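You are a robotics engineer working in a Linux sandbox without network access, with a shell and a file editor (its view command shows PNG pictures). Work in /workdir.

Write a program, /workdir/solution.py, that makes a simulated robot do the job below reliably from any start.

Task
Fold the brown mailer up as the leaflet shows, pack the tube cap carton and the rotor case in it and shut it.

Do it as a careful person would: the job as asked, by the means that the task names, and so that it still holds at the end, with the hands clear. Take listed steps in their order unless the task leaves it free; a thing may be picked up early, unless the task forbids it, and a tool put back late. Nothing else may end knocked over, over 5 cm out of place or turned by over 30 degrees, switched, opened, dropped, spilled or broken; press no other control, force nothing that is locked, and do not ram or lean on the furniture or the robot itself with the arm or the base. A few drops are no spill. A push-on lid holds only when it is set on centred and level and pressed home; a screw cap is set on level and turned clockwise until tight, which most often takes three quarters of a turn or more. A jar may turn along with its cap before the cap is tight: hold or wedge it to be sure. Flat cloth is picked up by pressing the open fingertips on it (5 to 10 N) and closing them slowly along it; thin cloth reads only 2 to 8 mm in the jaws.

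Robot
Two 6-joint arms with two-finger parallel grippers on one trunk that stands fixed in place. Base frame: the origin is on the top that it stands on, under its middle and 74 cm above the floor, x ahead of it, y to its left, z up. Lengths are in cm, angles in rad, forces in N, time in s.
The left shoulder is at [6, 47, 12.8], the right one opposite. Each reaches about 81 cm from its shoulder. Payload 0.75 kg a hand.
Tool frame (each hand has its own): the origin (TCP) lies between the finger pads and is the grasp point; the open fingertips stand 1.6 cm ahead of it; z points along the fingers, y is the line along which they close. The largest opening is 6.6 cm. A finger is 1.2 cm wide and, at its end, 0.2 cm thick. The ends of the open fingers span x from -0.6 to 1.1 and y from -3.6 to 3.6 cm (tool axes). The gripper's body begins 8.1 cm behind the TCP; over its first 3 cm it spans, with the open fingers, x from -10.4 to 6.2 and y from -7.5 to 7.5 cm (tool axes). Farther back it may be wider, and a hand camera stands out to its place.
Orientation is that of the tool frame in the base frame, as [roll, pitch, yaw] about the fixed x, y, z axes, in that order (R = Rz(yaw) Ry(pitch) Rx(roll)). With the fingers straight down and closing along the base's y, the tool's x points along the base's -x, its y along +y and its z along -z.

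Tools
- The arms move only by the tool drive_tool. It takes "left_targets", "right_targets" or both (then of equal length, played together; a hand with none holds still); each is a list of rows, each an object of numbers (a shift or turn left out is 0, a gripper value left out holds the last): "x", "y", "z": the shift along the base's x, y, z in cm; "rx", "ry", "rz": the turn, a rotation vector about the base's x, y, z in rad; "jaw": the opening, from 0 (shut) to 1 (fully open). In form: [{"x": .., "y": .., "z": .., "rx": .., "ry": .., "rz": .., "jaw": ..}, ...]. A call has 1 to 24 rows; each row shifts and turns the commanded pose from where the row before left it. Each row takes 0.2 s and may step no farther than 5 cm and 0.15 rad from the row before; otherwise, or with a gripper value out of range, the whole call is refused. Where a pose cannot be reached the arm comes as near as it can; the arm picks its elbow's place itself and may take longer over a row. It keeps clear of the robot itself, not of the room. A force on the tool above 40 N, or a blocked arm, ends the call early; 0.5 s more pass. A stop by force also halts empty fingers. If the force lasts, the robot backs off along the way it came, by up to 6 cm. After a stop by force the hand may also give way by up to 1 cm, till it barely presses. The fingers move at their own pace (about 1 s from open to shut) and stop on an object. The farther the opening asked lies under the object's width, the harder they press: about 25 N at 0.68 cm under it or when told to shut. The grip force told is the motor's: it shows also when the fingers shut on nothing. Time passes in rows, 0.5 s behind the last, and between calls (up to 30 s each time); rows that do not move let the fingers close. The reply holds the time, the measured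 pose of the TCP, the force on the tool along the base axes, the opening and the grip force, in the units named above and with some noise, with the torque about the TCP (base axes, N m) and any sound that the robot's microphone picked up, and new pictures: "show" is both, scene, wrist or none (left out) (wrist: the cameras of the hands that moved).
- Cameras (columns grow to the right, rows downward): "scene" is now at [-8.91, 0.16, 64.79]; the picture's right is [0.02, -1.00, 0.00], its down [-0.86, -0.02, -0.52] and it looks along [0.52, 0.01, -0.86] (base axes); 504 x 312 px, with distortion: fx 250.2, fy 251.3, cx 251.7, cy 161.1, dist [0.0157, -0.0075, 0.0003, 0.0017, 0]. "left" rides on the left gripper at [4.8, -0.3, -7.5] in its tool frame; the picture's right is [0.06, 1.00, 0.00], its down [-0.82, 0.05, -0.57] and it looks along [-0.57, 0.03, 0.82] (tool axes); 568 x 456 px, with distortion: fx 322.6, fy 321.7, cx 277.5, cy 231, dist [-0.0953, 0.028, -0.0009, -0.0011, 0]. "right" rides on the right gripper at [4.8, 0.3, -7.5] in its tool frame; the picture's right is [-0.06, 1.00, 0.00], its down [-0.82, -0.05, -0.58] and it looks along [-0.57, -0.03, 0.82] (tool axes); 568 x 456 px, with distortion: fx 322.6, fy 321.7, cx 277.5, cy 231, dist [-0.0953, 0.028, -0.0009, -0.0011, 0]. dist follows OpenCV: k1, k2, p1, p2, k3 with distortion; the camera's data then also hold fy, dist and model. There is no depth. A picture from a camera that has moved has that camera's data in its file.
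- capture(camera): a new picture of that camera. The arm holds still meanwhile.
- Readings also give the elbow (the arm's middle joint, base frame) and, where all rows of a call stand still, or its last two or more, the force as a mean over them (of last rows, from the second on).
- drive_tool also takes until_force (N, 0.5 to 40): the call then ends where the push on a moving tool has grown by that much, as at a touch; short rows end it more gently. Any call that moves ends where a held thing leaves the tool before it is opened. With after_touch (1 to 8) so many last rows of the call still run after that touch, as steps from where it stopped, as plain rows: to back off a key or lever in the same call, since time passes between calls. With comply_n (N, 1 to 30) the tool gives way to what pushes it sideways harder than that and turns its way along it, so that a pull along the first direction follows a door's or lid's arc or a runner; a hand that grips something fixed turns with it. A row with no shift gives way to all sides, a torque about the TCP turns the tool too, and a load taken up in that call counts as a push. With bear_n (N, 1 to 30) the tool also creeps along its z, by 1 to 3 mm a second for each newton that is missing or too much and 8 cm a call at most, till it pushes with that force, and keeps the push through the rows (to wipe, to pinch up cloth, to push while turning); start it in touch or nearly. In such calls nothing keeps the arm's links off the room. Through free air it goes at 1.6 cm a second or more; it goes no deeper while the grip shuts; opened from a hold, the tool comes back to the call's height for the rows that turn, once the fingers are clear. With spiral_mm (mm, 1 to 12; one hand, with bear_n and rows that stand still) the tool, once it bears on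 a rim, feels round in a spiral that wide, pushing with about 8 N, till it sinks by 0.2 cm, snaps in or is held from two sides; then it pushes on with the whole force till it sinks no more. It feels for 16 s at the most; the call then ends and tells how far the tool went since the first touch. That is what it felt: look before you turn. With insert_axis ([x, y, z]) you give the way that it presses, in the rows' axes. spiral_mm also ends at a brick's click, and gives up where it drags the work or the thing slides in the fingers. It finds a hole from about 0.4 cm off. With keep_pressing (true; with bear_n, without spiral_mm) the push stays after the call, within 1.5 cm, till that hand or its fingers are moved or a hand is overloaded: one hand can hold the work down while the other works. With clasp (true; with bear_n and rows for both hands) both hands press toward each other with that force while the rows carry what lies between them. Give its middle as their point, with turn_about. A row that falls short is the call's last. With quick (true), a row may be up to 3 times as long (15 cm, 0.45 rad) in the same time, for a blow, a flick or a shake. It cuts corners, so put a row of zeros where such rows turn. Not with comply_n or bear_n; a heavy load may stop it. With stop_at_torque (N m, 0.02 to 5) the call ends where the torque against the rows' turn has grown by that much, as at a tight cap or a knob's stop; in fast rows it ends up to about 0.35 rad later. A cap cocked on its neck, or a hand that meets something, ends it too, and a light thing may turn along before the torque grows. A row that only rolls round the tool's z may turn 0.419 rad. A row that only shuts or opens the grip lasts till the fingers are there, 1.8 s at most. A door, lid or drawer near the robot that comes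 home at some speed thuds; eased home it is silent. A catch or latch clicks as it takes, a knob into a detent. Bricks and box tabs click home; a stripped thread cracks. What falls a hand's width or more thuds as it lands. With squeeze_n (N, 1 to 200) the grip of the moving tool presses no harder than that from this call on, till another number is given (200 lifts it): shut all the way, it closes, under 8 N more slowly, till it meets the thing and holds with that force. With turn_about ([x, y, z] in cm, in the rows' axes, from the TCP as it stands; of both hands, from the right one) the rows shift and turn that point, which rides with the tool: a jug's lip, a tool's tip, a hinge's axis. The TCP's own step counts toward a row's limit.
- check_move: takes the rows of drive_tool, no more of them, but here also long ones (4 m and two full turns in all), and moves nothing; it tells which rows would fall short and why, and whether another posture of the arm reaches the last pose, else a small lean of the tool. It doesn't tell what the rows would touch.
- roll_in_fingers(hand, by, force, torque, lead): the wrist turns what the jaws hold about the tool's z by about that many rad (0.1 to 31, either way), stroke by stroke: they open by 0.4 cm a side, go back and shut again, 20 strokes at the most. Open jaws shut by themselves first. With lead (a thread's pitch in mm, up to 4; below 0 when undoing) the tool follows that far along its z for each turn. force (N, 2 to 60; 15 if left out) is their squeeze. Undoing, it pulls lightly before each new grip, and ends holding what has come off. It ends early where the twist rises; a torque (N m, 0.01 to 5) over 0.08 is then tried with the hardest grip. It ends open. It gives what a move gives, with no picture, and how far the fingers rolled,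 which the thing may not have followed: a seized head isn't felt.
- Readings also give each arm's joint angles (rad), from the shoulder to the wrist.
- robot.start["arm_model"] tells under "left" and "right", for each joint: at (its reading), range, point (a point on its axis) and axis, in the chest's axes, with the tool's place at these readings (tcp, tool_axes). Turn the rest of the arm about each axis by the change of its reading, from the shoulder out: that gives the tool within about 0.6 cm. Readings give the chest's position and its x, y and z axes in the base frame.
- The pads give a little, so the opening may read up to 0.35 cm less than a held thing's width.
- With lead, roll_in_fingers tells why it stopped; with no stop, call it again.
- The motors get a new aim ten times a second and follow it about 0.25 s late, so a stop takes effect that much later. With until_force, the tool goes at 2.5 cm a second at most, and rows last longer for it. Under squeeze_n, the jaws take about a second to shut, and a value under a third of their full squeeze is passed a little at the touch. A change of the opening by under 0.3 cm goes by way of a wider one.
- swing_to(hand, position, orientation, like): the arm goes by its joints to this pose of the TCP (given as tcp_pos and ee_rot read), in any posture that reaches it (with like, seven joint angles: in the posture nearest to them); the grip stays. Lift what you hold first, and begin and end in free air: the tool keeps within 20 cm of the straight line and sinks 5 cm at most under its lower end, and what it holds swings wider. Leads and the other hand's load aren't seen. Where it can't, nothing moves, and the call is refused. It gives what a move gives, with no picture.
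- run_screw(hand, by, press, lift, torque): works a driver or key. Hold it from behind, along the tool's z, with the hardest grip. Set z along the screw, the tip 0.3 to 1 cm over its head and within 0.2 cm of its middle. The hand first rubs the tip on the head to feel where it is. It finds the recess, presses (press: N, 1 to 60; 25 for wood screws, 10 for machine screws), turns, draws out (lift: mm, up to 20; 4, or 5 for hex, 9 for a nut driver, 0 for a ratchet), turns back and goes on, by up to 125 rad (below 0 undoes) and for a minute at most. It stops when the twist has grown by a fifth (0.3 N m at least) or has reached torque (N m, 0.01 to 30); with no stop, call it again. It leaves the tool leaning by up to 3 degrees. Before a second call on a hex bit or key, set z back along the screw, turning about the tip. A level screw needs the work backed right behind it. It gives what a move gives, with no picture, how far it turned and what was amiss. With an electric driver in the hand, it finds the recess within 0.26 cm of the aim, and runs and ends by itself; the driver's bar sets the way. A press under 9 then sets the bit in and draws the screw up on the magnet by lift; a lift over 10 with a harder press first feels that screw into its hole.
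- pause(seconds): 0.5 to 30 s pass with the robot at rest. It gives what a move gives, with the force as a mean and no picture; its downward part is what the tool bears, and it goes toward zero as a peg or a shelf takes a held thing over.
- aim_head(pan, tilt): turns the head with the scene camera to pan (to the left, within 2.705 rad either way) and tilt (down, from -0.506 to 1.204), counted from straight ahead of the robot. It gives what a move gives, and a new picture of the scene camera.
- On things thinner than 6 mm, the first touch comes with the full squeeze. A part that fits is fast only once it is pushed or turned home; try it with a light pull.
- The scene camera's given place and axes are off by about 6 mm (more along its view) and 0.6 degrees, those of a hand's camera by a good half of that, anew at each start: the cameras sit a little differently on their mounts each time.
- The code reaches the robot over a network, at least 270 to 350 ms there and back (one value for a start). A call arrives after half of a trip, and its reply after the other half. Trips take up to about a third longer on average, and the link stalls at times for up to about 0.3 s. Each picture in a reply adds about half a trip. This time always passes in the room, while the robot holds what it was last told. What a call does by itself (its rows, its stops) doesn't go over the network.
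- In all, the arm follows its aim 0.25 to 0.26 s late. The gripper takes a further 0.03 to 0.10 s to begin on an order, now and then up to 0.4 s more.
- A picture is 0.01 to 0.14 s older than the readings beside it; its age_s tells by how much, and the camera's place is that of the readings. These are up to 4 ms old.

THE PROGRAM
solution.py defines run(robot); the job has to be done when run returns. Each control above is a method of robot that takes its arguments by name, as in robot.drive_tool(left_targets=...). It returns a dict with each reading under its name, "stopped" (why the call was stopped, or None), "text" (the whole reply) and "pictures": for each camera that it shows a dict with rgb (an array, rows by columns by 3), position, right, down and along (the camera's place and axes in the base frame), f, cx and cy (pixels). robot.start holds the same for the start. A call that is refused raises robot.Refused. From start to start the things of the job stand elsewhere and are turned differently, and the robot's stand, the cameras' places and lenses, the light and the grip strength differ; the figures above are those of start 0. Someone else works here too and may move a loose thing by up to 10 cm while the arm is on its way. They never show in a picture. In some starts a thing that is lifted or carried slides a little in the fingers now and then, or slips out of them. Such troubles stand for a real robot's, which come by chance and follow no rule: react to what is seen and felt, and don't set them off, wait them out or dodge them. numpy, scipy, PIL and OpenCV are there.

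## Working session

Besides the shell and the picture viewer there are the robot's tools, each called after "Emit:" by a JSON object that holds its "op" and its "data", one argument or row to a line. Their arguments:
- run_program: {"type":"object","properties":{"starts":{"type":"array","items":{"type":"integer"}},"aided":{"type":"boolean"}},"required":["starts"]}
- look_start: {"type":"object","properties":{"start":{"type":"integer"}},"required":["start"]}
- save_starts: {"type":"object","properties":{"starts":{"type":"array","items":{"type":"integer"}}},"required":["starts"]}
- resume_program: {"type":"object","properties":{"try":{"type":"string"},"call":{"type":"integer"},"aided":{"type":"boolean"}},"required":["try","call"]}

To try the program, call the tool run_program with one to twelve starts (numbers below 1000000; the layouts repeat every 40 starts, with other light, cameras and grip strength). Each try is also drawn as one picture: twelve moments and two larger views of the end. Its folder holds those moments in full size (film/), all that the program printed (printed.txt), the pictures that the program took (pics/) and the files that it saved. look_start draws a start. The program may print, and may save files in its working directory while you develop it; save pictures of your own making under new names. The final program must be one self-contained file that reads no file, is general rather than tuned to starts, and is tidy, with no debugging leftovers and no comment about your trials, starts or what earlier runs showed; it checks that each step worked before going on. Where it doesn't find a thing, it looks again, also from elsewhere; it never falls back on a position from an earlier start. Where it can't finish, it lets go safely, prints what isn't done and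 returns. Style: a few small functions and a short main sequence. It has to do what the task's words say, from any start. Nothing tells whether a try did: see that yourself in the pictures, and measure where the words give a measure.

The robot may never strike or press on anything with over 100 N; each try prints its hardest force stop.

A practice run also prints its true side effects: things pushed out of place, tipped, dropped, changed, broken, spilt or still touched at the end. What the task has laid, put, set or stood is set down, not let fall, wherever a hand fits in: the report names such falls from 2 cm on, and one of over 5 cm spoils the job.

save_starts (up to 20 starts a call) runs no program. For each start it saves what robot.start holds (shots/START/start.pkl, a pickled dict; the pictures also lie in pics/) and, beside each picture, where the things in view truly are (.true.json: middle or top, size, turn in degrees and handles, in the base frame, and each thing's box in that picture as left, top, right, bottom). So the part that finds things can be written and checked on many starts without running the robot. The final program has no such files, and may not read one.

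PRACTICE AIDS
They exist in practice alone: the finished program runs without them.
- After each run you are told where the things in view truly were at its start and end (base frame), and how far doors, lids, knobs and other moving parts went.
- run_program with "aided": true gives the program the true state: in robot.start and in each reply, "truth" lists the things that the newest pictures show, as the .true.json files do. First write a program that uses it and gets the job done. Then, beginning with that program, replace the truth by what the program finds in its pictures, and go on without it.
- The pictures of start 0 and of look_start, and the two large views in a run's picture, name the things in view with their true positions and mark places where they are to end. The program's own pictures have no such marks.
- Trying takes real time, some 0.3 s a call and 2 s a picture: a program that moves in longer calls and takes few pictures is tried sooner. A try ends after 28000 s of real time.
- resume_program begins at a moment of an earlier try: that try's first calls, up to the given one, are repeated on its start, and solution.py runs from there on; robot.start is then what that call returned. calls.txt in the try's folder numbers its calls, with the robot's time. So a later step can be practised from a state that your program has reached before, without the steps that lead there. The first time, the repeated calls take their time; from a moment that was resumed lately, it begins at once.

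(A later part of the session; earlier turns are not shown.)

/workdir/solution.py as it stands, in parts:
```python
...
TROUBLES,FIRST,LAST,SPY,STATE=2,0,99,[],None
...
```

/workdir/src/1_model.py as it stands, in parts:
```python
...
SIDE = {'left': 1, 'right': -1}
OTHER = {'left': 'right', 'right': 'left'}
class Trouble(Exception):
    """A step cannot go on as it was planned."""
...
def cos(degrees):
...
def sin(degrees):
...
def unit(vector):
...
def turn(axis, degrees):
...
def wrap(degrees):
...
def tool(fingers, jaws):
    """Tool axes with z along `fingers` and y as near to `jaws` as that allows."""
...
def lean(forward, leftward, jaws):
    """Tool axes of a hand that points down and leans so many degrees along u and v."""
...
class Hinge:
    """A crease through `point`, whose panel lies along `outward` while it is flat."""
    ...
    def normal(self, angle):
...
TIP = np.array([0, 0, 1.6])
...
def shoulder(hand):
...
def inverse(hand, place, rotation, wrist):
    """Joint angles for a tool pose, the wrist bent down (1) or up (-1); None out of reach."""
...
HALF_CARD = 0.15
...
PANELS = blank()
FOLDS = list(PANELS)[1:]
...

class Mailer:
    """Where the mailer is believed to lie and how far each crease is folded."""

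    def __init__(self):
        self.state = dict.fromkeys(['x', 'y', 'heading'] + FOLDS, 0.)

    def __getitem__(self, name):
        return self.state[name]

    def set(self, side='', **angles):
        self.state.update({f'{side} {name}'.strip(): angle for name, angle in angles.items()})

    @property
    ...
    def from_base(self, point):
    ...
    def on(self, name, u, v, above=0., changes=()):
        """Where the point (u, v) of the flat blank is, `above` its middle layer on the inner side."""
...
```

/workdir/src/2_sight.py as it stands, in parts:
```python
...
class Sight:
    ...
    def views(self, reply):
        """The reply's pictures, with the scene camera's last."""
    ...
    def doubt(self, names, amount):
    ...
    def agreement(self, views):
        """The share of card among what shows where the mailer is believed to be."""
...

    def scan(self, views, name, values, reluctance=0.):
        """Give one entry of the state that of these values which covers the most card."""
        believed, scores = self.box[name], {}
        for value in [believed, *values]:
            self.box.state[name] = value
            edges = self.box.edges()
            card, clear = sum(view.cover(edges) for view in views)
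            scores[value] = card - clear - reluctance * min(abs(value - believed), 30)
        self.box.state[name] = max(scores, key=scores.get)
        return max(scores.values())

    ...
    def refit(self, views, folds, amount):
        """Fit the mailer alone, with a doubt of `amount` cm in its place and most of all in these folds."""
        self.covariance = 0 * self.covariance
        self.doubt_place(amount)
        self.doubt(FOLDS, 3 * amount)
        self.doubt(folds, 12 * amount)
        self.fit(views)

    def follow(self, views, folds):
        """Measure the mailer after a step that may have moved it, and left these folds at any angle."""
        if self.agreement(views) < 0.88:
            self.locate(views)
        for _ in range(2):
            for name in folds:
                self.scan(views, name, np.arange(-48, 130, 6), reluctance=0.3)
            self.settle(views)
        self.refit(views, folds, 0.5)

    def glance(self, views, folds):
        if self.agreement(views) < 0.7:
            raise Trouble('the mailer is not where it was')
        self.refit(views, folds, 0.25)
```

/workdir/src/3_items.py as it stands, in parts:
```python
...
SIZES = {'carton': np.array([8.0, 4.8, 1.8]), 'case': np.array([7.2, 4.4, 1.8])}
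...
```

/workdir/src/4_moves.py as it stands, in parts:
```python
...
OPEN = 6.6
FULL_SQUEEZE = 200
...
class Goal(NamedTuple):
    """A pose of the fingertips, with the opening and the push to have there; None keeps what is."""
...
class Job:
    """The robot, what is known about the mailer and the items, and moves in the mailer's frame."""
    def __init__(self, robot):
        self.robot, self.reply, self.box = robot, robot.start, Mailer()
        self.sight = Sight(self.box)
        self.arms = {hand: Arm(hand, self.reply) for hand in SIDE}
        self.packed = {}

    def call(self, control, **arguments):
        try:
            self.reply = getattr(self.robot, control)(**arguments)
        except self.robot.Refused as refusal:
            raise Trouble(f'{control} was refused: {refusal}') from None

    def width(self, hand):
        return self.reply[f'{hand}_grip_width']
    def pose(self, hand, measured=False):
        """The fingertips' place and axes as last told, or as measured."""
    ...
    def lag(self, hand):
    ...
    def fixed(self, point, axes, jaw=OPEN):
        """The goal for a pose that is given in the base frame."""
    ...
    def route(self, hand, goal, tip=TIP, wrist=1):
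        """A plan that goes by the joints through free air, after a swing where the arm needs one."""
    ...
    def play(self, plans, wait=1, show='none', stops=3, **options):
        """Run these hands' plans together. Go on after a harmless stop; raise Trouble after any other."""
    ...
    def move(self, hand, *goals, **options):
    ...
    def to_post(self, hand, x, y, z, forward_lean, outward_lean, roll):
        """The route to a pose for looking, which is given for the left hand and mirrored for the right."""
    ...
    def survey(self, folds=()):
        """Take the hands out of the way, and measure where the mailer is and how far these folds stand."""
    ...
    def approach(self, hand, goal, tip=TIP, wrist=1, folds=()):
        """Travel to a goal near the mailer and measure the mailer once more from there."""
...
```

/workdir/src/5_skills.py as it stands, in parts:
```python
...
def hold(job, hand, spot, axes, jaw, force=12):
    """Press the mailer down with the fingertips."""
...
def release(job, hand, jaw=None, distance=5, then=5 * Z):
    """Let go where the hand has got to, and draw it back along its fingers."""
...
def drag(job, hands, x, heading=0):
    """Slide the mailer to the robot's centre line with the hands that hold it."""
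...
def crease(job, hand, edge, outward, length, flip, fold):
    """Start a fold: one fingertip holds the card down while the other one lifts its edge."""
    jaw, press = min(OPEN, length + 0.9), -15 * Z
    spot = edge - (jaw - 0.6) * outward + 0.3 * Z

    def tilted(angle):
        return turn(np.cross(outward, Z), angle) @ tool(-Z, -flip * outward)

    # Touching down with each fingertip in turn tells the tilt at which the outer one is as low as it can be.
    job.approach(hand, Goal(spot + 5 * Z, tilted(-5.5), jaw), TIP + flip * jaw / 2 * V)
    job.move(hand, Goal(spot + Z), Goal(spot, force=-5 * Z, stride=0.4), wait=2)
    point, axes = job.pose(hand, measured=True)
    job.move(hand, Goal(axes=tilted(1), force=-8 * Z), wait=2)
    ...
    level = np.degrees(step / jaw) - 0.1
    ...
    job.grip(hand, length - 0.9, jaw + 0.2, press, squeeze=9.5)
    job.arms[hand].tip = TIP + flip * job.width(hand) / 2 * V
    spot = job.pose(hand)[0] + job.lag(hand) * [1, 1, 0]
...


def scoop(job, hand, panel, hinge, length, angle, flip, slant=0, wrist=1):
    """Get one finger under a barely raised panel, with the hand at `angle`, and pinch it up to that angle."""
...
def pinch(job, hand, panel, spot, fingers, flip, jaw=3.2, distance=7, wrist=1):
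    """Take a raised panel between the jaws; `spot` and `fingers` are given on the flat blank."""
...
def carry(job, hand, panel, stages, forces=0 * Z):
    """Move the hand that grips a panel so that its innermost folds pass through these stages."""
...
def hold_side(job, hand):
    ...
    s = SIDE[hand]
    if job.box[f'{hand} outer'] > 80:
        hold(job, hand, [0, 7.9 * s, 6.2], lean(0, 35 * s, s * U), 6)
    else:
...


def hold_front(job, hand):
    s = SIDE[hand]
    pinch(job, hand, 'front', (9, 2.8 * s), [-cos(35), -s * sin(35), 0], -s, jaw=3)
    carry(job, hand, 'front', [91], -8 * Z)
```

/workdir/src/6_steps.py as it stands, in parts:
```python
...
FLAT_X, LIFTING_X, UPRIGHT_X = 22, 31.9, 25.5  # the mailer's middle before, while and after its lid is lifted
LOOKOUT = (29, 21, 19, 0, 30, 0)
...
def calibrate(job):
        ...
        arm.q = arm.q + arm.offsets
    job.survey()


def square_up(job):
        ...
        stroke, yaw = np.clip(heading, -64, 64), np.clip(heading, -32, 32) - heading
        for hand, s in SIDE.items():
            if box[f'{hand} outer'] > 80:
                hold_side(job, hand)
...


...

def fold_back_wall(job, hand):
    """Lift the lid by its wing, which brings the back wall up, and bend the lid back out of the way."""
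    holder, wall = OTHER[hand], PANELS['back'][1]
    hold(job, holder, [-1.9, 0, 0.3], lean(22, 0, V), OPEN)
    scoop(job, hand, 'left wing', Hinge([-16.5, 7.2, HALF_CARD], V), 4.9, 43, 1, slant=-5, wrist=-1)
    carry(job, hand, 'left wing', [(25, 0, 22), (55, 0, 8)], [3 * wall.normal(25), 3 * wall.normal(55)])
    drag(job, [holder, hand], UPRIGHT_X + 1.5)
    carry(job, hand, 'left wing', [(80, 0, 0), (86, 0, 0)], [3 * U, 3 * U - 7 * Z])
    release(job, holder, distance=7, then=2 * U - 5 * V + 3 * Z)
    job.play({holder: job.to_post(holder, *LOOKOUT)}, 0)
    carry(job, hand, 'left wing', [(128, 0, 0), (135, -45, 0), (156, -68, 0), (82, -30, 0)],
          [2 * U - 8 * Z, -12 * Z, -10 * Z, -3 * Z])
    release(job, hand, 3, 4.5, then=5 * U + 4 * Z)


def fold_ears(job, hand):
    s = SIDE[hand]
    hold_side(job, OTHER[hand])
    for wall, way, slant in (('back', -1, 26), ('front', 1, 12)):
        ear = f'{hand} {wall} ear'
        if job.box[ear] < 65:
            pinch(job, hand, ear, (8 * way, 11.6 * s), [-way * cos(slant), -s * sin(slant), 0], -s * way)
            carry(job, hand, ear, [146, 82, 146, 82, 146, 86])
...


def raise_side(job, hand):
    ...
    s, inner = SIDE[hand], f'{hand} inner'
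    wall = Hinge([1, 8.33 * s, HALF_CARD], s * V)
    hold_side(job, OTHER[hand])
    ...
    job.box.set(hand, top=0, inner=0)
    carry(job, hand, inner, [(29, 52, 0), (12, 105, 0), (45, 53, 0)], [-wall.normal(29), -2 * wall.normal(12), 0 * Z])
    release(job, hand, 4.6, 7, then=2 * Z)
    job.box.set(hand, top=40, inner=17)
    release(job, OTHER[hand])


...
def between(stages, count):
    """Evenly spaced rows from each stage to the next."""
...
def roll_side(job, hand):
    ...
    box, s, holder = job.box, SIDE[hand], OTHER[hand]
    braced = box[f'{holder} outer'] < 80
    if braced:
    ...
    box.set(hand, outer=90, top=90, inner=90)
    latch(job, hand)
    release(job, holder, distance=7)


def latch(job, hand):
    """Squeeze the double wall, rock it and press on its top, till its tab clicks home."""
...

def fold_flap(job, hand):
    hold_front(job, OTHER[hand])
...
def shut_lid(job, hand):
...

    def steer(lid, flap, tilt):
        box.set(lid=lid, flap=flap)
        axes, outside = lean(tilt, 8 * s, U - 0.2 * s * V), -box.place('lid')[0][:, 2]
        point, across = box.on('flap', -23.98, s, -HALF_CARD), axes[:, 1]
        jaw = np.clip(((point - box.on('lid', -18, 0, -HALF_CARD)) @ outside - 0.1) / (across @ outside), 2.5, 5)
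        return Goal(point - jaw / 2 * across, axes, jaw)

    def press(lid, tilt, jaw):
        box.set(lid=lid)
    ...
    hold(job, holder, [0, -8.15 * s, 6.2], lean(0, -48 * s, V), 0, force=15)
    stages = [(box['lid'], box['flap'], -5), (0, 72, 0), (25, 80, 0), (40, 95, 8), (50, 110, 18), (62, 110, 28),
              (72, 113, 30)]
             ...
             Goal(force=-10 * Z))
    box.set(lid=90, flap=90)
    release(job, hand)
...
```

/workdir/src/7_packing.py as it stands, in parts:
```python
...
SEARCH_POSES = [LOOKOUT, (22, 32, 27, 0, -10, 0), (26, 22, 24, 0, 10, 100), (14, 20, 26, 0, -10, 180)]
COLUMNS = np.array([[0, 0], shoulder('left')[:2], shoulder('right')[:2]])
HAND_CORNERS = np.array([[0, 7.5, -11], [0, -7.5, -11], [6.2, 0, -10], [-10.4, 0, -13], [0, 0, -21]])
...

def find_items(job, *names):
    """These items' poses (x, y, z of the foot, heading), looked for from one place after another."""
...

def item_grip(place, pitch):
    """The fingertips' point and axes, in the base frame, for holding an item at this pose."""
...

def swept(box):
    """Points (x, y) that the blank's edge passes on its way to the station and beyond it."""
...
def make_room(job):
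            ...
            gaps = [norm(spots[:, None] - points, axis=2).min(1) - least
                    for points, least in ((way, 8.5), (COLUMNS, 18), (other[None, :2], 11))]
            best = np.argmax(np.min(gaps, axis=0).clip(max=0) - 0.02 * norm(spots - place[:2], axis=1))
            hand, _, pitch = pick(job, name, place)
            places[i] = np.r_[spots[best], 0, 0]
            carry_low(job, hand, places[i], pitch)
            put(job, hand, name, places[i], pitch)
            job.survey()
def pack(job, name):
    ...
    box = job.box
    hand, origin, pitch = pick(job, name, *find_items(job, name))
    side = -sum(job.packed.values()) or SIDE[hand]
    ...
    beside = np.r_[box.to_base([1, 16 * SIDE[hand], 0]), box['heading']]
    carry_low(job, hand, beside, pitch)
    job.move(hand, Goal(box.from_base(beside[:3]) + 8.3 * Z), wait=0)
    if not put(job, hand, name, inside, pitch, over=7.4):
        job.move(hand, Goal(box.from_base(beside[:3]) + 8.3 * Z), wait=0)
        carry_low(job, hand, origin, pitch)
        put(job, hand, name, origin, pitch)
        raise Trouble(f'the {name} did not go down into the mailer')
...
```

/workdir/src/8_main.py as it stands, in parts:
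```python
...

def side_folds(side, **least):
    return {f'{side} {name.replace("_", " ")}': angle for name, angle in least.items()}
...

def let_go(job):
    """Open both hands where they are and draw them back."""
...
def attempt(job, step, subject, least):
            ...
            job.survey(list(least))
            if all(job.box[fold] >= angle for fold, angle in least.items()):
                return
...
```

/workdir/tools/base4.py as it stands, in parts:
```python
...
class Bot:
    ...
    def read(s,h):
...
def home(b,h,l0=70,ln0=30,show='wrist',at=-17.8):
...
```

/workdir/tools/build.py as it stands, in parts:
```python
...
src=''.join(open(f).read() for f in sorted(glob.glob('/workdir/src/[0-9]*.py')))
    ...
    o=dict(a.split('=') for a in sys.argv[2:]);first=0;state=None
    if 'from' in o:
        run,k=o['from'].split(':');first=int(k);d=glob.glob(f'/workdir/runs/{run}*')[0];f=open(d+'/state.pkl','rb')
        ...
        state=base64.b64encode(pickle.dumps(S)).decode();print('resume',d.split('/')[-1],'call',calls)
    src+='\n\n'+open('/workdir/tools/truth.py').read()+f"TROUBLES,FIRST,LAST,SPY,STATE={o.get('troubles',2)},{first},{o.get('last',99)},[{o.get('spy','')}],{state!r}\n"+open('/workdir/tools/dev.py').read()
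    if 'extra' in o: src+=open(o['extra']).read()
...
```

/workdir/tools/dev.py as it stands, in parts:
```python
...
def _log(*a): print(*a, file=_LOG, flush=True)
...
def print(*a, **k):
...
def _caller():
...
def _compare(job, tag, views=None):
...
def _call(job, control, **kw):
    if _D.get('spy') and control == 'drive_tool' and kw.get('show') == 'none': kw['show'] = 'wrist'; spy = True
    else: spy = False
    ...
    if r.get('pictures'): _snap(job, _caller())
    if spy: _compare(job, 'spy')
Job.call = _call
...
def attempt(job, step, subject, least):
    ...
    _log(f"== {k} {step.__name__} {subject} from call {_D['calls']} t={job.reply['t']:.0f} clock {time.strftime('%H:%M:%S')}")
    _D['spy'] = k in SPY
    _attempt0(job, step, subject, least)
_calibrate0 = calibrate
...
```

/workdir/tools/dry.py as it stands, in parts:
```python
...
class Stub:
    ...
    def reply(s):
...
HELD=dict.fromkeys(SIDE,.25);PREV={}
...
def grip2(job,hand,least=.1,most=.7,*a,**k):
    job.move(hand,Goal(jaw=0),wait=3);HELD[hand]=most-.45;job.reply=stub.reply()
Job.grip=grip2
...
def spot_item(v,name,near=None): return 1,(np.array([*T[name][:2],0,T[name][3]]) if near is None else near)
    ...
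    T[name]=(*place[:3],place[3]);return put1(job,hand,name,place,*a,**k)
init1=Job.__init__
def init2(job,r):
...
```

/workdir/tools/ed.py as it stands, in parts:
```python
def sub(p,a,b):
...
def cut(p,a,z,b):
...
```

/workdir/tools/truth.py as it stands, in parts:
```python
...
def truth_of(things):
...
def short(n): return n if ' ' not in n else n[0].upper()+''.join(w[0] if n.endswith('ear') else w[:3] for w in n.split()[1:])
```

```bash
cd /workdir; python3 - <<'E'
exec(open('tools/ed.py').read())
S='src/2_sight.py'
sub(S,"def scan(self, views, name, values, reluctance=0.):","def scan(self, views, name, values, caution=0):")
sub(S,"scores[value] = card - clear - reluctance * min(abs(value - believed), 30)","scores[value] = card - clear - caution * (clear + 0.3 * min(abs(value - believed), 30))")
sub(S,"reluctance=0.3)","caution=1)")
sub(S,"self.doubt(FOLDS, 3 * amount)","self.doubt(['front', 'back', 'lid', 'flap', 'left wing', 'right wing'], 3 * amount)")
sub(S,"        self.refit(views, folds, 0.5)\n","""        self.refit(views, folds, 0.5)
        for side in SIDE:
            if self.box.latched(side):
                self.box.set(side, outer=90, top=90, inner=90, front_ear=90, back_ear=90)
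""")
sub(S,"self.agreement(views) < 0.7:","self.agreement(views) < 0.62:")
M='src/1_model.py'
sub(M,"""        self.state.update({f'{side} {name}'.strip(): angle for name, angle in angles.items()})
""","""        self.state.update(named(side, **angles))

    def latched(self, side):
        \"\"\"A side wall stays upright by itself only once its tab is in the slot.\"\"\"
        return self[f'{side} outer'] > 80
""")
sub(M,'''class Mailer:''','''def named(side='', **angles):
    return {f'{side} {name}'.strip().replace('_', ' '): angle for name, angle in angles.items()}


class Mailer:''')
V='src/4_moves.py'
sub(V,"        self.packed = {}\n","        self.packed, self.clicks = {}, 0\n")
sub(V,"""            raise Trouble(f'{control} was refused: {refusal}') from None
""","""            raise Trouble(f'{control} was refused: {refusal}') from None
        self.clicks += 'click' in self.reply['text']
""")
K='src/5_skills.py'
cut(K,"    jaw, press = min(OPEN, length + 0.9), -15 * Z","    job.arms[hand].tip = TIP + flip * job.width(hand) / 2 * V",'''    jaw, press = min(OPEN, length + 0.9), -14 * Z
    spot = edge - (length + 0.2) * outward + 0.3 * Z

    def tilted(angle):
        return turn(np.cross(outward, Z), angle) @ tool(-Z, -flip * outward)

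    # Touching down with each fingertip in turn tells the tilt at which the outer one is as low as it can be.
    job.approach(hand, Goal(spot + 5 * Z, tilted(-5.5), jaw), TIP + flip * jaw / 2 * V)
    job.move(hand, Goal(spot + Z), Goal(spot, force=-5 * Z, stride=0.4), wait=2)
    point, axes = job.pose(hand, measured=True)
    job.move(hand, Goal(axes=tilted(1), force=-8 * Z), wait=2)
    step = point[2] - flip * jaw * axes[2, 1] - job.pose(hand, measured=True)[0][2]
    level = np.degrees(step / jaw) - 0.1
    # The width of the grip tells how far from the crease the inner fingertip stands.
    for last_try in (False, False, True):
        job.move(hand, Goal(spot, tilted(level), force=press), wait=0)
        job.grip(hand, length - 0.9, jaw + 0.2, press, squeeze=9.5)
        miss = job.width(hand) - length + 0.02
        if abs(miss) < 0.13 or last_try:
            break
        job.move(hand, Goal(jaw=jaw, force=-8 * Z), Goal(spot + 0.5 * Z), Goal(spot + 0.5 * Z + miss * outward))
        spot = spot + miss * outward
''')
sub(K,"if job.box[f'{hand} outer'] > 80:","if job.box.latched(hand):")
cut(K,"def hold_front(job, hand):","    carry(job, hand, 'front', [91], -8 * Z)",'''def pinch_front(job, hand):
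    s = SIDE[hand]
    pinch(job, hand, 'front', (9, 2.8 * s), [-cos(35), -s * sin(35), 0], -s, jaw=3)


def hold_front(job, hand):
    pinch_front(job, hand)
''')
T='src/6_steps.py'
cut(T,"        for hand, s in SIDE.items():\n            if box[f'{hand} outer'] > 80:","        job.survey()\n    raise Trouble('the mailer does not come",'''        hands = ['right'] if box.latched('left') else list(SIDE)
        for hand in hands:
            if box.latched('left'):
                pinch_front(job, hand)
            else:
                spot = [min(0, 29.5 - max(x, box['x'])), (10 if yaw else 11.5) * SIDE[hand], 0.3]
                hold(job, hand, turn(Z, yaw) @ spot, turn(Z, yaw) @ lean(20, 20 * SIDE[hand], SIDE[hand] * U), 0, 8)
        drag(job, hands, x if stroke == heading else min(box['x'], 14), heading - stroke)
        for hand in hands:
            release(job, hand, 3)
''')
cut(T,"def fold_back_wall(job, hand):","def fold_ears(job, hand):",'''def fold_back_wall(job, hand):
    """Lift the lid by its wing, which brings the back wall up, and bend the lid back out of the way."""
    holder, wall, lying = OTHER[hand], PANELS['back'][1], job.box['back'] < 45
    if lying:
        hold(job, holder, [-1.9, 0, 0.3], lean(22, 0, V), OPEN)
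    if job.box['back'] < 15:
        scoop(job, hand, 'left wing', Hinge([-16.5, 7.2, HALF_CARD], V), 4.9, 43, 1, slant=-5, wrist=-1)
        carry(job, hand, 'left wing', [(25, 0, 22)], 3 * wall.normal(25))
    else:
        pinch(job, hand, 'left wing', (-16.5, 10), [sin(5), -cos(5), 0], 1, wrist=-1)
    if lying:
        carry(job, hand, 'left wing', [(55, 0, 8)], 3 * wall.normal(55))
        drag(job, [holder, hand], UPRIGHT_X + 1)
        carry(job, hand, 'left wing', [(80, 0, 0), (86, 0, 0)], [3 * U, 3 * U - 7 * Z])
        release(job, holder, distance=7, then=2 * U - 5 * V + 3 * Z)
        job.play({holder: job.to_post(holder, *LOOKOUT)}, 0)
    carry(job, hand, 'left wing', [(128, 0, 0), (135, -45, 0), (156, -70, 0), (82, -30, 0)],
          [U - 8 * Z, -1.5 * U - 12 * Z, -2 * U - 12 * Z, -3 * Z])
    release(job, hand, 3, 4.5, then=5 * U + 4 * Z)


''')
sub(T,"[(29, 52, 0), (12, 105, 0), (45, 53, 0)], [-wall.normal(29), -2 * wall.normal(12), 0 * Z]","[(29, 52, 0), (9, 124, 0), (45, 58, 0)], [-wall.normal(29), -2 * wall.normal(9), 0 * Z]")
sub(T,"job.box.set(hand, top=40, inner=17)","job.box.set(hand, top=52, inner=17)")
sub(T,"braced = box[f'{holder} outer'] < 80","braced, clicks = not box.latched(holder), job.clicks")
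sub(T,"    latch(job, hand)\n","    latch(job, hand, clicks)\n")
cut(T,"def latch(job, hand):","def fold_flap(job, hand):",'''def latch(job, hand, clicks):
    """Squeeze the double wall, rock it, stroke it down and press on its top, till its tab clicks home."""
    s = SIDE[hand]
    foot, ridge = np.array([0, 8 * s, 1.5]), np.array([0, 7.9 * s, 6.2])
    rocking = [Goal(axes=lean(0, -8 * s, V), force=-8 * Z), Goal(axes=lean(0, -16 * s, V), force=-8 * Z)]
    stroking = [Goal(foot, lean(0, 0, V), 1.6), Goal(foot + 1.5 * Z), Goal(jaw=0), Goal(), Goal(),
                Goal(foot, force=-22 * Z, stride=0.3)]
    for goals, squeeze in (([Goal(foot, lean(0, 0, V), 0, -3 * Z, 1)], FULL_SQUEEZE), (rocking[:1], FULL_SQUEEZE),
                           (rocking[1:], FULL_SQUEEZE), (stroking, 11), (rocking, FULL_SQUEEZE)):
        if job.clicks == clicks:
            job.move(hand, *goals, wait=3, squeeze_n=squeeze)
    job.move(hand, Goal(foot, lean(0, 0, V), 1.5), Goal(jaw=3), Goal(foot + 7 * Z), wait=0, squeeze_n=FULL_SQUEEZE)
    if job.clicks == clicks:
        job.move(hand, Goal(jaw=0), Goal(ridge + 0.8 * Z), Goal(ridge, force=-4 * Z, stride=0.3),
                 Goal(force=-12 * Z), wait=2)
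    release(job, hand, distance=3)


''')
cut(T,"    def steer(lid, flap, tilt):","    def press(lid, tilt, jaw):",'''    def steer(lid, flap, tilt):
        box.set(lid=lid, flap=flap)
        axes, outside = lean(tilt, 8 * s, U - 0.2 * s * V), -box.place('lid')[0][:, 2]
        point, across = box.on('flap', -23.98, s, -HALF_CARD), axes[:, 1]
        jaw = np.clip(((point - box.on('lid', -18, 0, -HALF_CARD)) @ outside + 0.1) / (across @ outside), 2.5, 5)
        return Goal(point - jaw / 2 * across, axes, jaw, np.clip(lid / 50, 0, 1) * (-2 * U - 4.5 * Z))

''')
cut(T,"    stages = [(box['lid'], box['flap'], -5), (0, 72, 0)","    box.set(lid=90, flap=90)",'''    stages = [(max(lid, min(box['lid'], 50)), flap, tilt) for lid, flap, tilt in
              ((box['lid'], box['flap'], -5), (0, 72, 0), (25, 82, 0), (40, 100, 10), (48, 118, 22), (60, 120, 30), (70, 116, 32))]
    first = steer(*stages[0])
    job.approach(hand, Goal(first.point - 6 * first.axes[:, 2], first.axes, first.jaw))
    job.move(hand, *[steer(*row) for row in [stages[0]] + between(stages, 7)])
    if job.lag(hand)[2] > 1:
        raise Trouble('the flap did not go in')
    job.move(hand, *[press(*row) for row in between([(70, 32, job.arms[hand].jaw), (92, 8, 5.6)], 8)],
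             Goal(force=-10 * Z))
''')
P='src/7_packing.py'
cut(P,"COLUMNS = ","def find_items(job, *names):",'''COLUMNS, BERTHS = np.array([[0, 0], shoulder('left')[:2], shoulder('right')[:2]]), np.array([10, 13.5, 13.5])
HAND_CORNERS = np.array([[0, 7.5, -11], [0, -7.5, -11], [6.2, 0, -10], [-10.4, 0, -13]])
ITEM_SQUEEZE = 15


''')
cut(P,"def item_grip(place, pitch):","def swept(box):",'''def item_grip(place, rise=0.):
    """The fingertips' point and axes, in the base frame, for holding an item at this pose."""
    return place[:3] + (0.65 + rise) * Z, turn(Z, place[3]) @ lean(15, 0, V)


def room(hand, place):
    """How much room the robot's own columns leave the hand at this grip; negative where it cannot get there."""
    point, axes = item_grip(place)
    if any(inverse(hand, point + rise * Z - axes @ TIP, axes, 1) is None for rise in (0, 9)):
        return -np.inf
    return np.min(norm((point + HAND_CORNERS @ axes.T)[:, None, :2] - COLUMNS, axis=2) - BERTHS)


def pull_clear(job, hand, place):
    """Slide an item away from the nearest column with the fingertips on its top."""
    away = min(place[:2] - COLUMNS, key=norm)
    away, heading = np.r_[unit(away), 0], np.degrees(np.arctan2(away[1], away[0]))
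    point, axes = item_grip(np.r_[place[:3] + 0.5 * away, heading], 1.15)
    top = job.fixed(point, axes, jaw=1.5)
    job.play({hand: job.route(hand, top._replace(point=top.point + 8 * Z))}, 0)
    job.move(hand, Goal(top.point + Z), Goal(top.point, force=-4 * Z, stride=0.3),
             Goal(job.box.from_base(point + 6 * away), force=-4 * Z, stride=0.8))
    release(job, hand)


def pick(job, name, place):
    """Lift the item by its long sides. Returns the hand and the pose at which the item lay."""
    hand = 'left' if place[1] > 0 else 'right'
    for _ in range(3):
        headings = sorted(wrap(place[3] + np.array([0, 180])), key=abs)
        place = max((np.r_[place[:3], heading] for heading in headings), key=lambda grip: min(room(hand, grip), 0))
        if room(hand, place) >= 0:
            break
        pull_clear(job, hand, place)
        place, = find_items(job, name)
    job.play({hand: job.route(hand, job.fixed(*item_grip(place, 9)))}, 2, 'wrist')
    score, place = spot_item(job.sight.views(job.reply)[0], name, place)
    if score < 0.45:
        raise Trouble(f'the {name} is not where it was')
    grip = job.fixed(*item_grip(place))
    job.move(hand, grip._replace(point=grip.point + 3.5 * Z), grip._replace(stride=0.8), wait=0)
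    job.grip(hand, SIZES[name][1] - 0.6, SIZES[name][1] + 0.4, squeeze=ITEM_SQUEEZE)
    job.move(hand, Goal(grip.point + 3 * Z, stride=0.8), wait=0)
    return hand, place


def put(job, hand, name, place, over=3):
    """Lower the held item onto this pose from `over` cm above it, and let go once it stands."""
    grip = job.fixed(*item_grip(place), jaw=0)
    job.move(hand, grip._replace(point=grip.point + over * Z), Goal(grip.point + Z, stride=1.2),
             Goal(grip.point, force=-3 * Z, stride=0.3))
    if job.width(hand) < SIZES[name][1] - 0.8:
        raise Trouble(f'the {name} slipped out of the {hand} hand')
    if job.lag(hand)[2] > 0.9:
        job.move(hand, Goal(grip.point + over * Z))
        return False
    job.move(hand, Goal(job.pose(hand, measured=True)[0]), Goal(jaw=job.width(hand) + 0.8), wait=2)
    job.move(hand, Goal(grip.point + 3 * Z, stride=1), Goal(grip.point + 11 * Z), wait=2, show='wrist',
             squeeze_n=FULL_SQUEEZE)
    return True


def carry_low(job, hand, place):
    job.play({hand: job.route(hand, job.fixed(*item_grip(place, 3), jaw=0))}, 0)


''')
sub(P,"(COLUMNS, 18)","(COLUMNS, 21.5)")
sub(P,"""            hand, _, pitch = pick(job, name, place)""","""            hand, _ = pick(job, name, place)""")
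sub(P,"""carry_low(job, hand, places[i], pitch)
            put(job, hand, name, places[i], pitch)""","""carry_low(job, hand, places[i])
            put(job, hand, name, places[i])""")
sub(P,"hand, origin, pitch = pick","hand, origin = pick")
sub(P,"carry_low(job, hand, beside, pitch)","carry_low(job, hand, beside)")
sub(P,"inside, pitch, over=7.4","inside, over=7.4")
sub(P,"""carry_low(job, hand, origin, pitch)
        put(job, hand, name, origin, pitch)""","""carry_low(job, hand, origin)
        put(job, hand, name, origin)""")
N='src/8_main.py'
cut(N,"def side_folds(","def let_go(job):",'''# What to do, with which hand or item, and how far it must leave the folds bent at least (0: only measure).
STEPS = [
    *[(crease_inner_wall, hand, named(hand, inner=13)) for hand in SIDE],
    (crease_front_wall, 'right', named(front=13)),
    (fold_front_wall, 'right', named(front=62)),
    (crease_wing, 'left', named(left_wing=12)),
    (fold_back_wall, 'left', named(back=65, lid=-20, left_wing=0)),
    *[(fold_ears, hand, named(hand, back_ear=65, front_ear=65, wing=0)) for hand in SIDE],
    *[step for hand in SIDE for step in ((raise_side, hand, named(hand, outer=25, top=30, inner=0)),
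                                         (roll_side, hand, named(hand, outer=80, top=0, inner=0)))],
    (fold_flap, 'left', named(flap=50)),
    *[(fold_wing, hand, named(hand, wing=80)) for hand in SIDE],
    *[(pack, name, {}) for name in SIZES],
    (shut_lid, 'right', named(lid=80, flap=0)),
]


''')
sub(N,"if all(job.box[fold] >= angle for fold, angle in least.items()):","if all(job.box[fold] * np.sign(angle) >= abs(angle) for fold, angle in least.items()):")
E
cat tools/ed.py; sed -n '/^def crease/,/^def scoop/p' src/5_skills.py | tail -14; python3 tools/dry.py 37 0,0,0 | grep -vE "Lwin: 0.7" | cut -c1-170
```

```text
def sub(p,a,b):
    p='/workdir/'+p;s=open(p).read();assert s.count(a)==1,(p,a,s.count(a));open(p,'w').write(s.replace(a,b))
def cut(p,a,z,b):
    p='/workdir/'+p;s=open(p).read();i=s.index(a);j=s.index(z,i) if z else len(s);open(p,'w').write(s[:i]+b+s[j:])
        miss = job.width(hand) - length + 0.02
        if abs(miss) < 0.13 or last_try:
            break
        job.move(hand, Goal(jaw=jaw, force=-8 * Z), Goal(spot + 0.5 * Z), Goal(spot + 0.5 * Z + miss * outward))
        spot = spot + miss * outward
    job.arms[hand].tip = TIP + flip * job.width(hand) / 2 * V
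    spot = job.pose(hand)[0] + job.lag(hand) * [1, 1, 0]
    job.move(hand, *[Goal(spot, tilted(level + angle), force=press) for angle in np.r_[0.6, 1.5, 3:fold + 1:4]])
    job.move(hand, Goal(jaw=min(OPEN, job.width(hand) + 0.5), force=press), Goal(spot + 0.3 * Z),
             Goal(spot + 2 * Z - 1.5 * tilted(fold)[:, 2]), Goal(spot + 8 * Z, tilted(20)),
             wait=0, squeeze_n=FULL_SQUEEZE)


def scoop(job, hand, panel, hinge, length, angle, flip, slant=0, wrist=1):
layout 37
== crease_inner_wall left 41s 12
== crease_inner_wall right 76s 29
== crease_front_wall right 110s 46
== fold_front_wall right 143s 63
== crease_wing left 171s 73
== fold_back_wall left 206s 90
234  carry:131<fold_back_wall:85 r {B:lid: 1.0}
236  release:22<fold_back_wall:86 r {B:lid: 1.0}
243  carry:131<fold_back_wall:88 l {B:Linn: 0.3}
== fold_ears left 258s 110
269  carry:131<fold_ears:100 l {B:lid: 0.5}
== fold_ears right 327s 132
337  carry:131<fold_ears:100 r {B:lid: 0.5}
== raise_side left 395s 154
426  carry:131<raise_side:122 l {B:back: 0.7, B:lid: 0.7, B:Linn: 0.9}
== roll_side left 443s 173
466  latch:197<roll_side:182 l {hand: 0.2}
466  latch:197<roll_side:182 r {hand: 0.2}
468  release:22<latch:201<roll_side:182 l {hand: 0.3}
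== raise_side right 477s 184
508  carry:131<raise_side:122 r {B:front: 0.8, B:back: 0.2, B:lid: 0.0, B:Rwin: 0.5, B:Rinn: 0.9}
== roll_side right 526s 203
== fold_flap left 557s 213
== fold_wing left 592s 229
616  fold_wing:232 l {B:Lwin: 1.0}
== fold_wing right 634s 248
659  fold_wing:232 r {B:Rwin: 1.0}
== pack carton 677s 267
== pack case 706s 279
== shut_lid right 733s 291
The mailer is folded, packed and shut.
774s 302 calls
```

```bash
cd /workdir; python3 - <<'E'
exec(open('tools/ed.py').read())
sub('src/5_skills.py',"spot = edge - (length + 0.2) * outward + 0.3 * Z","spot = edge - (jaw - 0.66) * outward + 0.3 * Z")
sub('src/6_steps.py',"wall = Hinge([1, 8.33 * s, HALF_CARD], s * V)","wall = Hinge([2.2, 8.33 * s, HALF_CARD], s * V)")
sub('tools/build.py',"    if 'from' in o:","    if 'weak' in o: src=src.replace('FULL_SQUEEZE = 200','FULL_SQUEEZE = '+o['weak'])\n    if 'from' in o:")
sub('tools/dev.py',"    _D['spy'] = k in SPY\n","    _D['spy'] = k in SPY; globals()['ROWS_PER_CALL'] = 8 if k in SPY else 24\n")
sub('tools/dev.py',"    if _D.get('spy') and control == 'drive_tool' and kw.get('show') == 'none':","    if _D.get('spy') and control == 'drive_tool' and kw.get('show') == 'none' and not re.search('approach|look_from|release|hold|scoop|pinch', _caller()):")
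sub('tools/dev.py',"""    if spy: _compare(job, 'spy')""","""    if spy:
        T = truth_of(r.get('truth', [])); _log('     spy', *[f'{short(f)}={T[f]:.0f}' for f in FOLDS if f in T and abs(T[f] - _D['last'].get(f, 0)) > 1.5], *([f"tilt {T['tilt']}"] if T.get('tilt') else []))
        _D['last'].update({f: T[f] for f in FOLDS if f in T and abs(T[f] - _D['last'].get(f, 0)) > 1.5})""")
sub('tools/dry.py',"init1=Job.__init__","""pull1=pull_clear
def pull_clear(job,hand,place):
    n=min(SIZES,key=lambda n:norm(np.array(T[n][:2])-place[:2]));a=unit(min(place[:2]-COLUMNS,key=norm));print('   pull',n,place[:2]);pull1(job,hand,place);T[n]=(*(place[:2]+5.5*a),0,T[n][3])
init1=Job.__init__""")
sub('tools/dry.py',"    job.move(hand,Goal(jaw=0),wait=3);HELD[hand]=most-.45","    job.move(hand,Goal(jaw=0),wait=3);HELD[hand]=least+.9 if k.get('squeeze')==9.5 else most-.45")
E
python3 tools/dry.py 37 0,0,0 | grep -A1 -E "== raise" | cut -c1-170; python3 tools/dry.py "*range(40)" -q -f | grep -v "The mailer is folded" | cut -c1-140 | awk '/^layout/{l=$2;next}{print l,$0}' | head -70
```

```text
== raise_side left 350s 122
380  carry:131<raise_side:122 l {B:front: 0.5, B:Linn: 0.7}
--
== raise_side right 432s 152
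463  carry:131<raise_side:122 r {B:front: -0.0, B:Rinn: 0.7}
1    put case (26.2, -25.6) -> [ 26. -30.]
2    put carton (18.8, 25.7) -> [19. 29.]
2    put case (32.5, -26.9) -> [ 26. -31.]
4    pull case [ 13.9 -31.7]
5    pull carton [18.3 35.9]
6    put carton (1.7, 22.1) -> [ 0. 24.]
6    put case (27.3, -23.2) -> [ 26. -30.]
8    put case (14.6, -25.7) -> [ 11. -26.]
8    pull carton [13.7 34.7]
11    put carton (13.9, 28.9) -> [ 7. 25.]
12    put carton (16.7, 20.4) -> [20. 30.]
12    put case (21.9, -24.5) -> [ 22. -30.]
13    put carton (14.9, 26.1) -> [19. 29.]
14    pull case [  5.  -33.6]
16    pull carton [15.6 34.1]
16    pull case [ 12.9 -31.9]
17    put carton (24.7, 17.6) -> [25. 30.]
19    pull case [  7. -33.]
20    pull case [ 13.7 -31. ]
23    put case (12.6, 24.0) -> [23. 33.]
24    put case (24.4, -24.4) -> [ 24. -30.]
25    put case (4.2, -16.1) -> [  5. -21.]
25 717  carry_low:88<pack:126 l {post: 1.0}
26    put case (19.9, -29.7) -> [ 22. -32.]
27    put case (22.1, -26.9) -> [ 22. -30.]
30    put carton (19.4, -28.1) -> [ 24. -34.]
31    pull case [  6.7 -29.5]
33    put case (18.4, -26.0) -> [ 18. -29.]
33    pull carton [ 8.4 31.9]
34    pull case [ 12.7 -32.2]
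35    pull carton [18.9 39.1]
36 696  carry_low:88<pack:126 l {post: 0.5}
36    pull case [  7.6 -31.3]
38    pull case [ 24.4 -39.2]
```

```bash
cd /workdir; sed -i 's/wall = Hinge(\[2.2, 8.33/wall = Hinge([1.6, 8.33/' src/6_steps.py; python3 tools/dry.py 37 0,0,0 | grep -A1 -E "== raise" | cut -c1-170; python3 - <<'E'
import json
exec(open('/workdir/tools/lib.py').read())
for L in (25,36):
    T={}
    for c in ('left','right','scene'): T.update(truth_of(json.load(open(f'/workdir/shots/{L}/pics/000_{c}.true.json'))['things']))
    p=np.array([*T['carton'][:2],0,T['carton'][3]]);print(L,p,[ (h,round(room('left',np.r_[p[:3],h]),1), inverse('left',*(lambda a,b:(a-b@TIP,b))(*item_grip(np.r_[p[:3],h])),1)) for h in wrap(p[3]+np.array([0,180]))])
print(inverse('left',*(lambda a,b:(a-b@TIP,b))(*item_grip(np.r_[26,16,0,0])),1))
E
```

```text
== raise_side left 350s 122
380  carry:131<raise_side:122 l {B:Linn: 0.8}
--
== raise_side right 432s 152
463  carry:131<raise_side:122 r {B:front: 0.2, B:back: 0.5, B:lid: 0.5, B:Rinn: 0.8}
25 [   1.4   23.2    0.  -107. ] [(np.float64(-107.0), np.float64(0.7), array([ 1.78,  0.07,  2.26, -0.03,  1.07, -0.07])), (np.float64(73.0), np.float64(-2.5), array([ 1.73, -0.26,  2.64,  0.07,  0.5 ,  2.94]))]
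36 [   0.    23.3    0.  -102. ] [(np.float64(-102.0), np.float64(0.6), array([1.81, 0.08, 2.26, 0.01, 1.07, 0.03])), (np.float64(78.0), -inf, None)]
[0.88 0.35 1.85 0.22 1.13 0.77]
```

```bash
cd /workdir; python3 - <<'E'
exec(open('tools/ed.py').read())
P='src/7_packing.py'
cut(P,"    away = min(place[:2] - COLUMNS, key=norm)","def pick(job, name, place):",'''    pull = 6 * np.r_[unit(min(place[:2] - COLUMNS, key=norm)), 0, 0]
    place = max((np.r_[place[:3], heading] for heading in range(-180, 180, 15)),
                key=lambda pose: min(room(hand, pose), room(hand, pose + pull)))
    top, end = (job.fixed(*item_grip(pose, 1.15), jaw=1.5) for pose in (place, place + pull))
    job.play({hand: job.route(hand, top._replace(point=top.point + 8 * Z))}, 0)
    job.move(hand, Goal(top.point + Z), Goal(top.point, force=-4 * Z, stride=0.3),
             Goal(end.point, force=-4 * Z, stride=0.8))
    release(job, hand)


''')
sub(P,"    carry_low(job, hand, beside)\n","    job.move(hand, Goal(job.pose(hand)[0] + max(0, 10 - origin[0]) * U), wait=0)\n    carry_low(job, hand, beside)\n")
sub('src/6_steps.py',"Hinge([1.6, 8.33","Hinge([1.5, 8.33")
sub('src/6_steps.py',"(9, 124, 0)","(9, 121, 0)")
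E
python3 tools/dry.py "4,8,14,19,25,31,33,35,36,38" -q -f | grep -v "The mailer is folded" | cut -c1-140 | awk '/^layout/{l=$2;next}{print l,$0}' | grep -vE " (put|pull) "; python3 tools/build.py dev troubles=3 spy=8,9,10,11,17
```

```text
1489 lines
```

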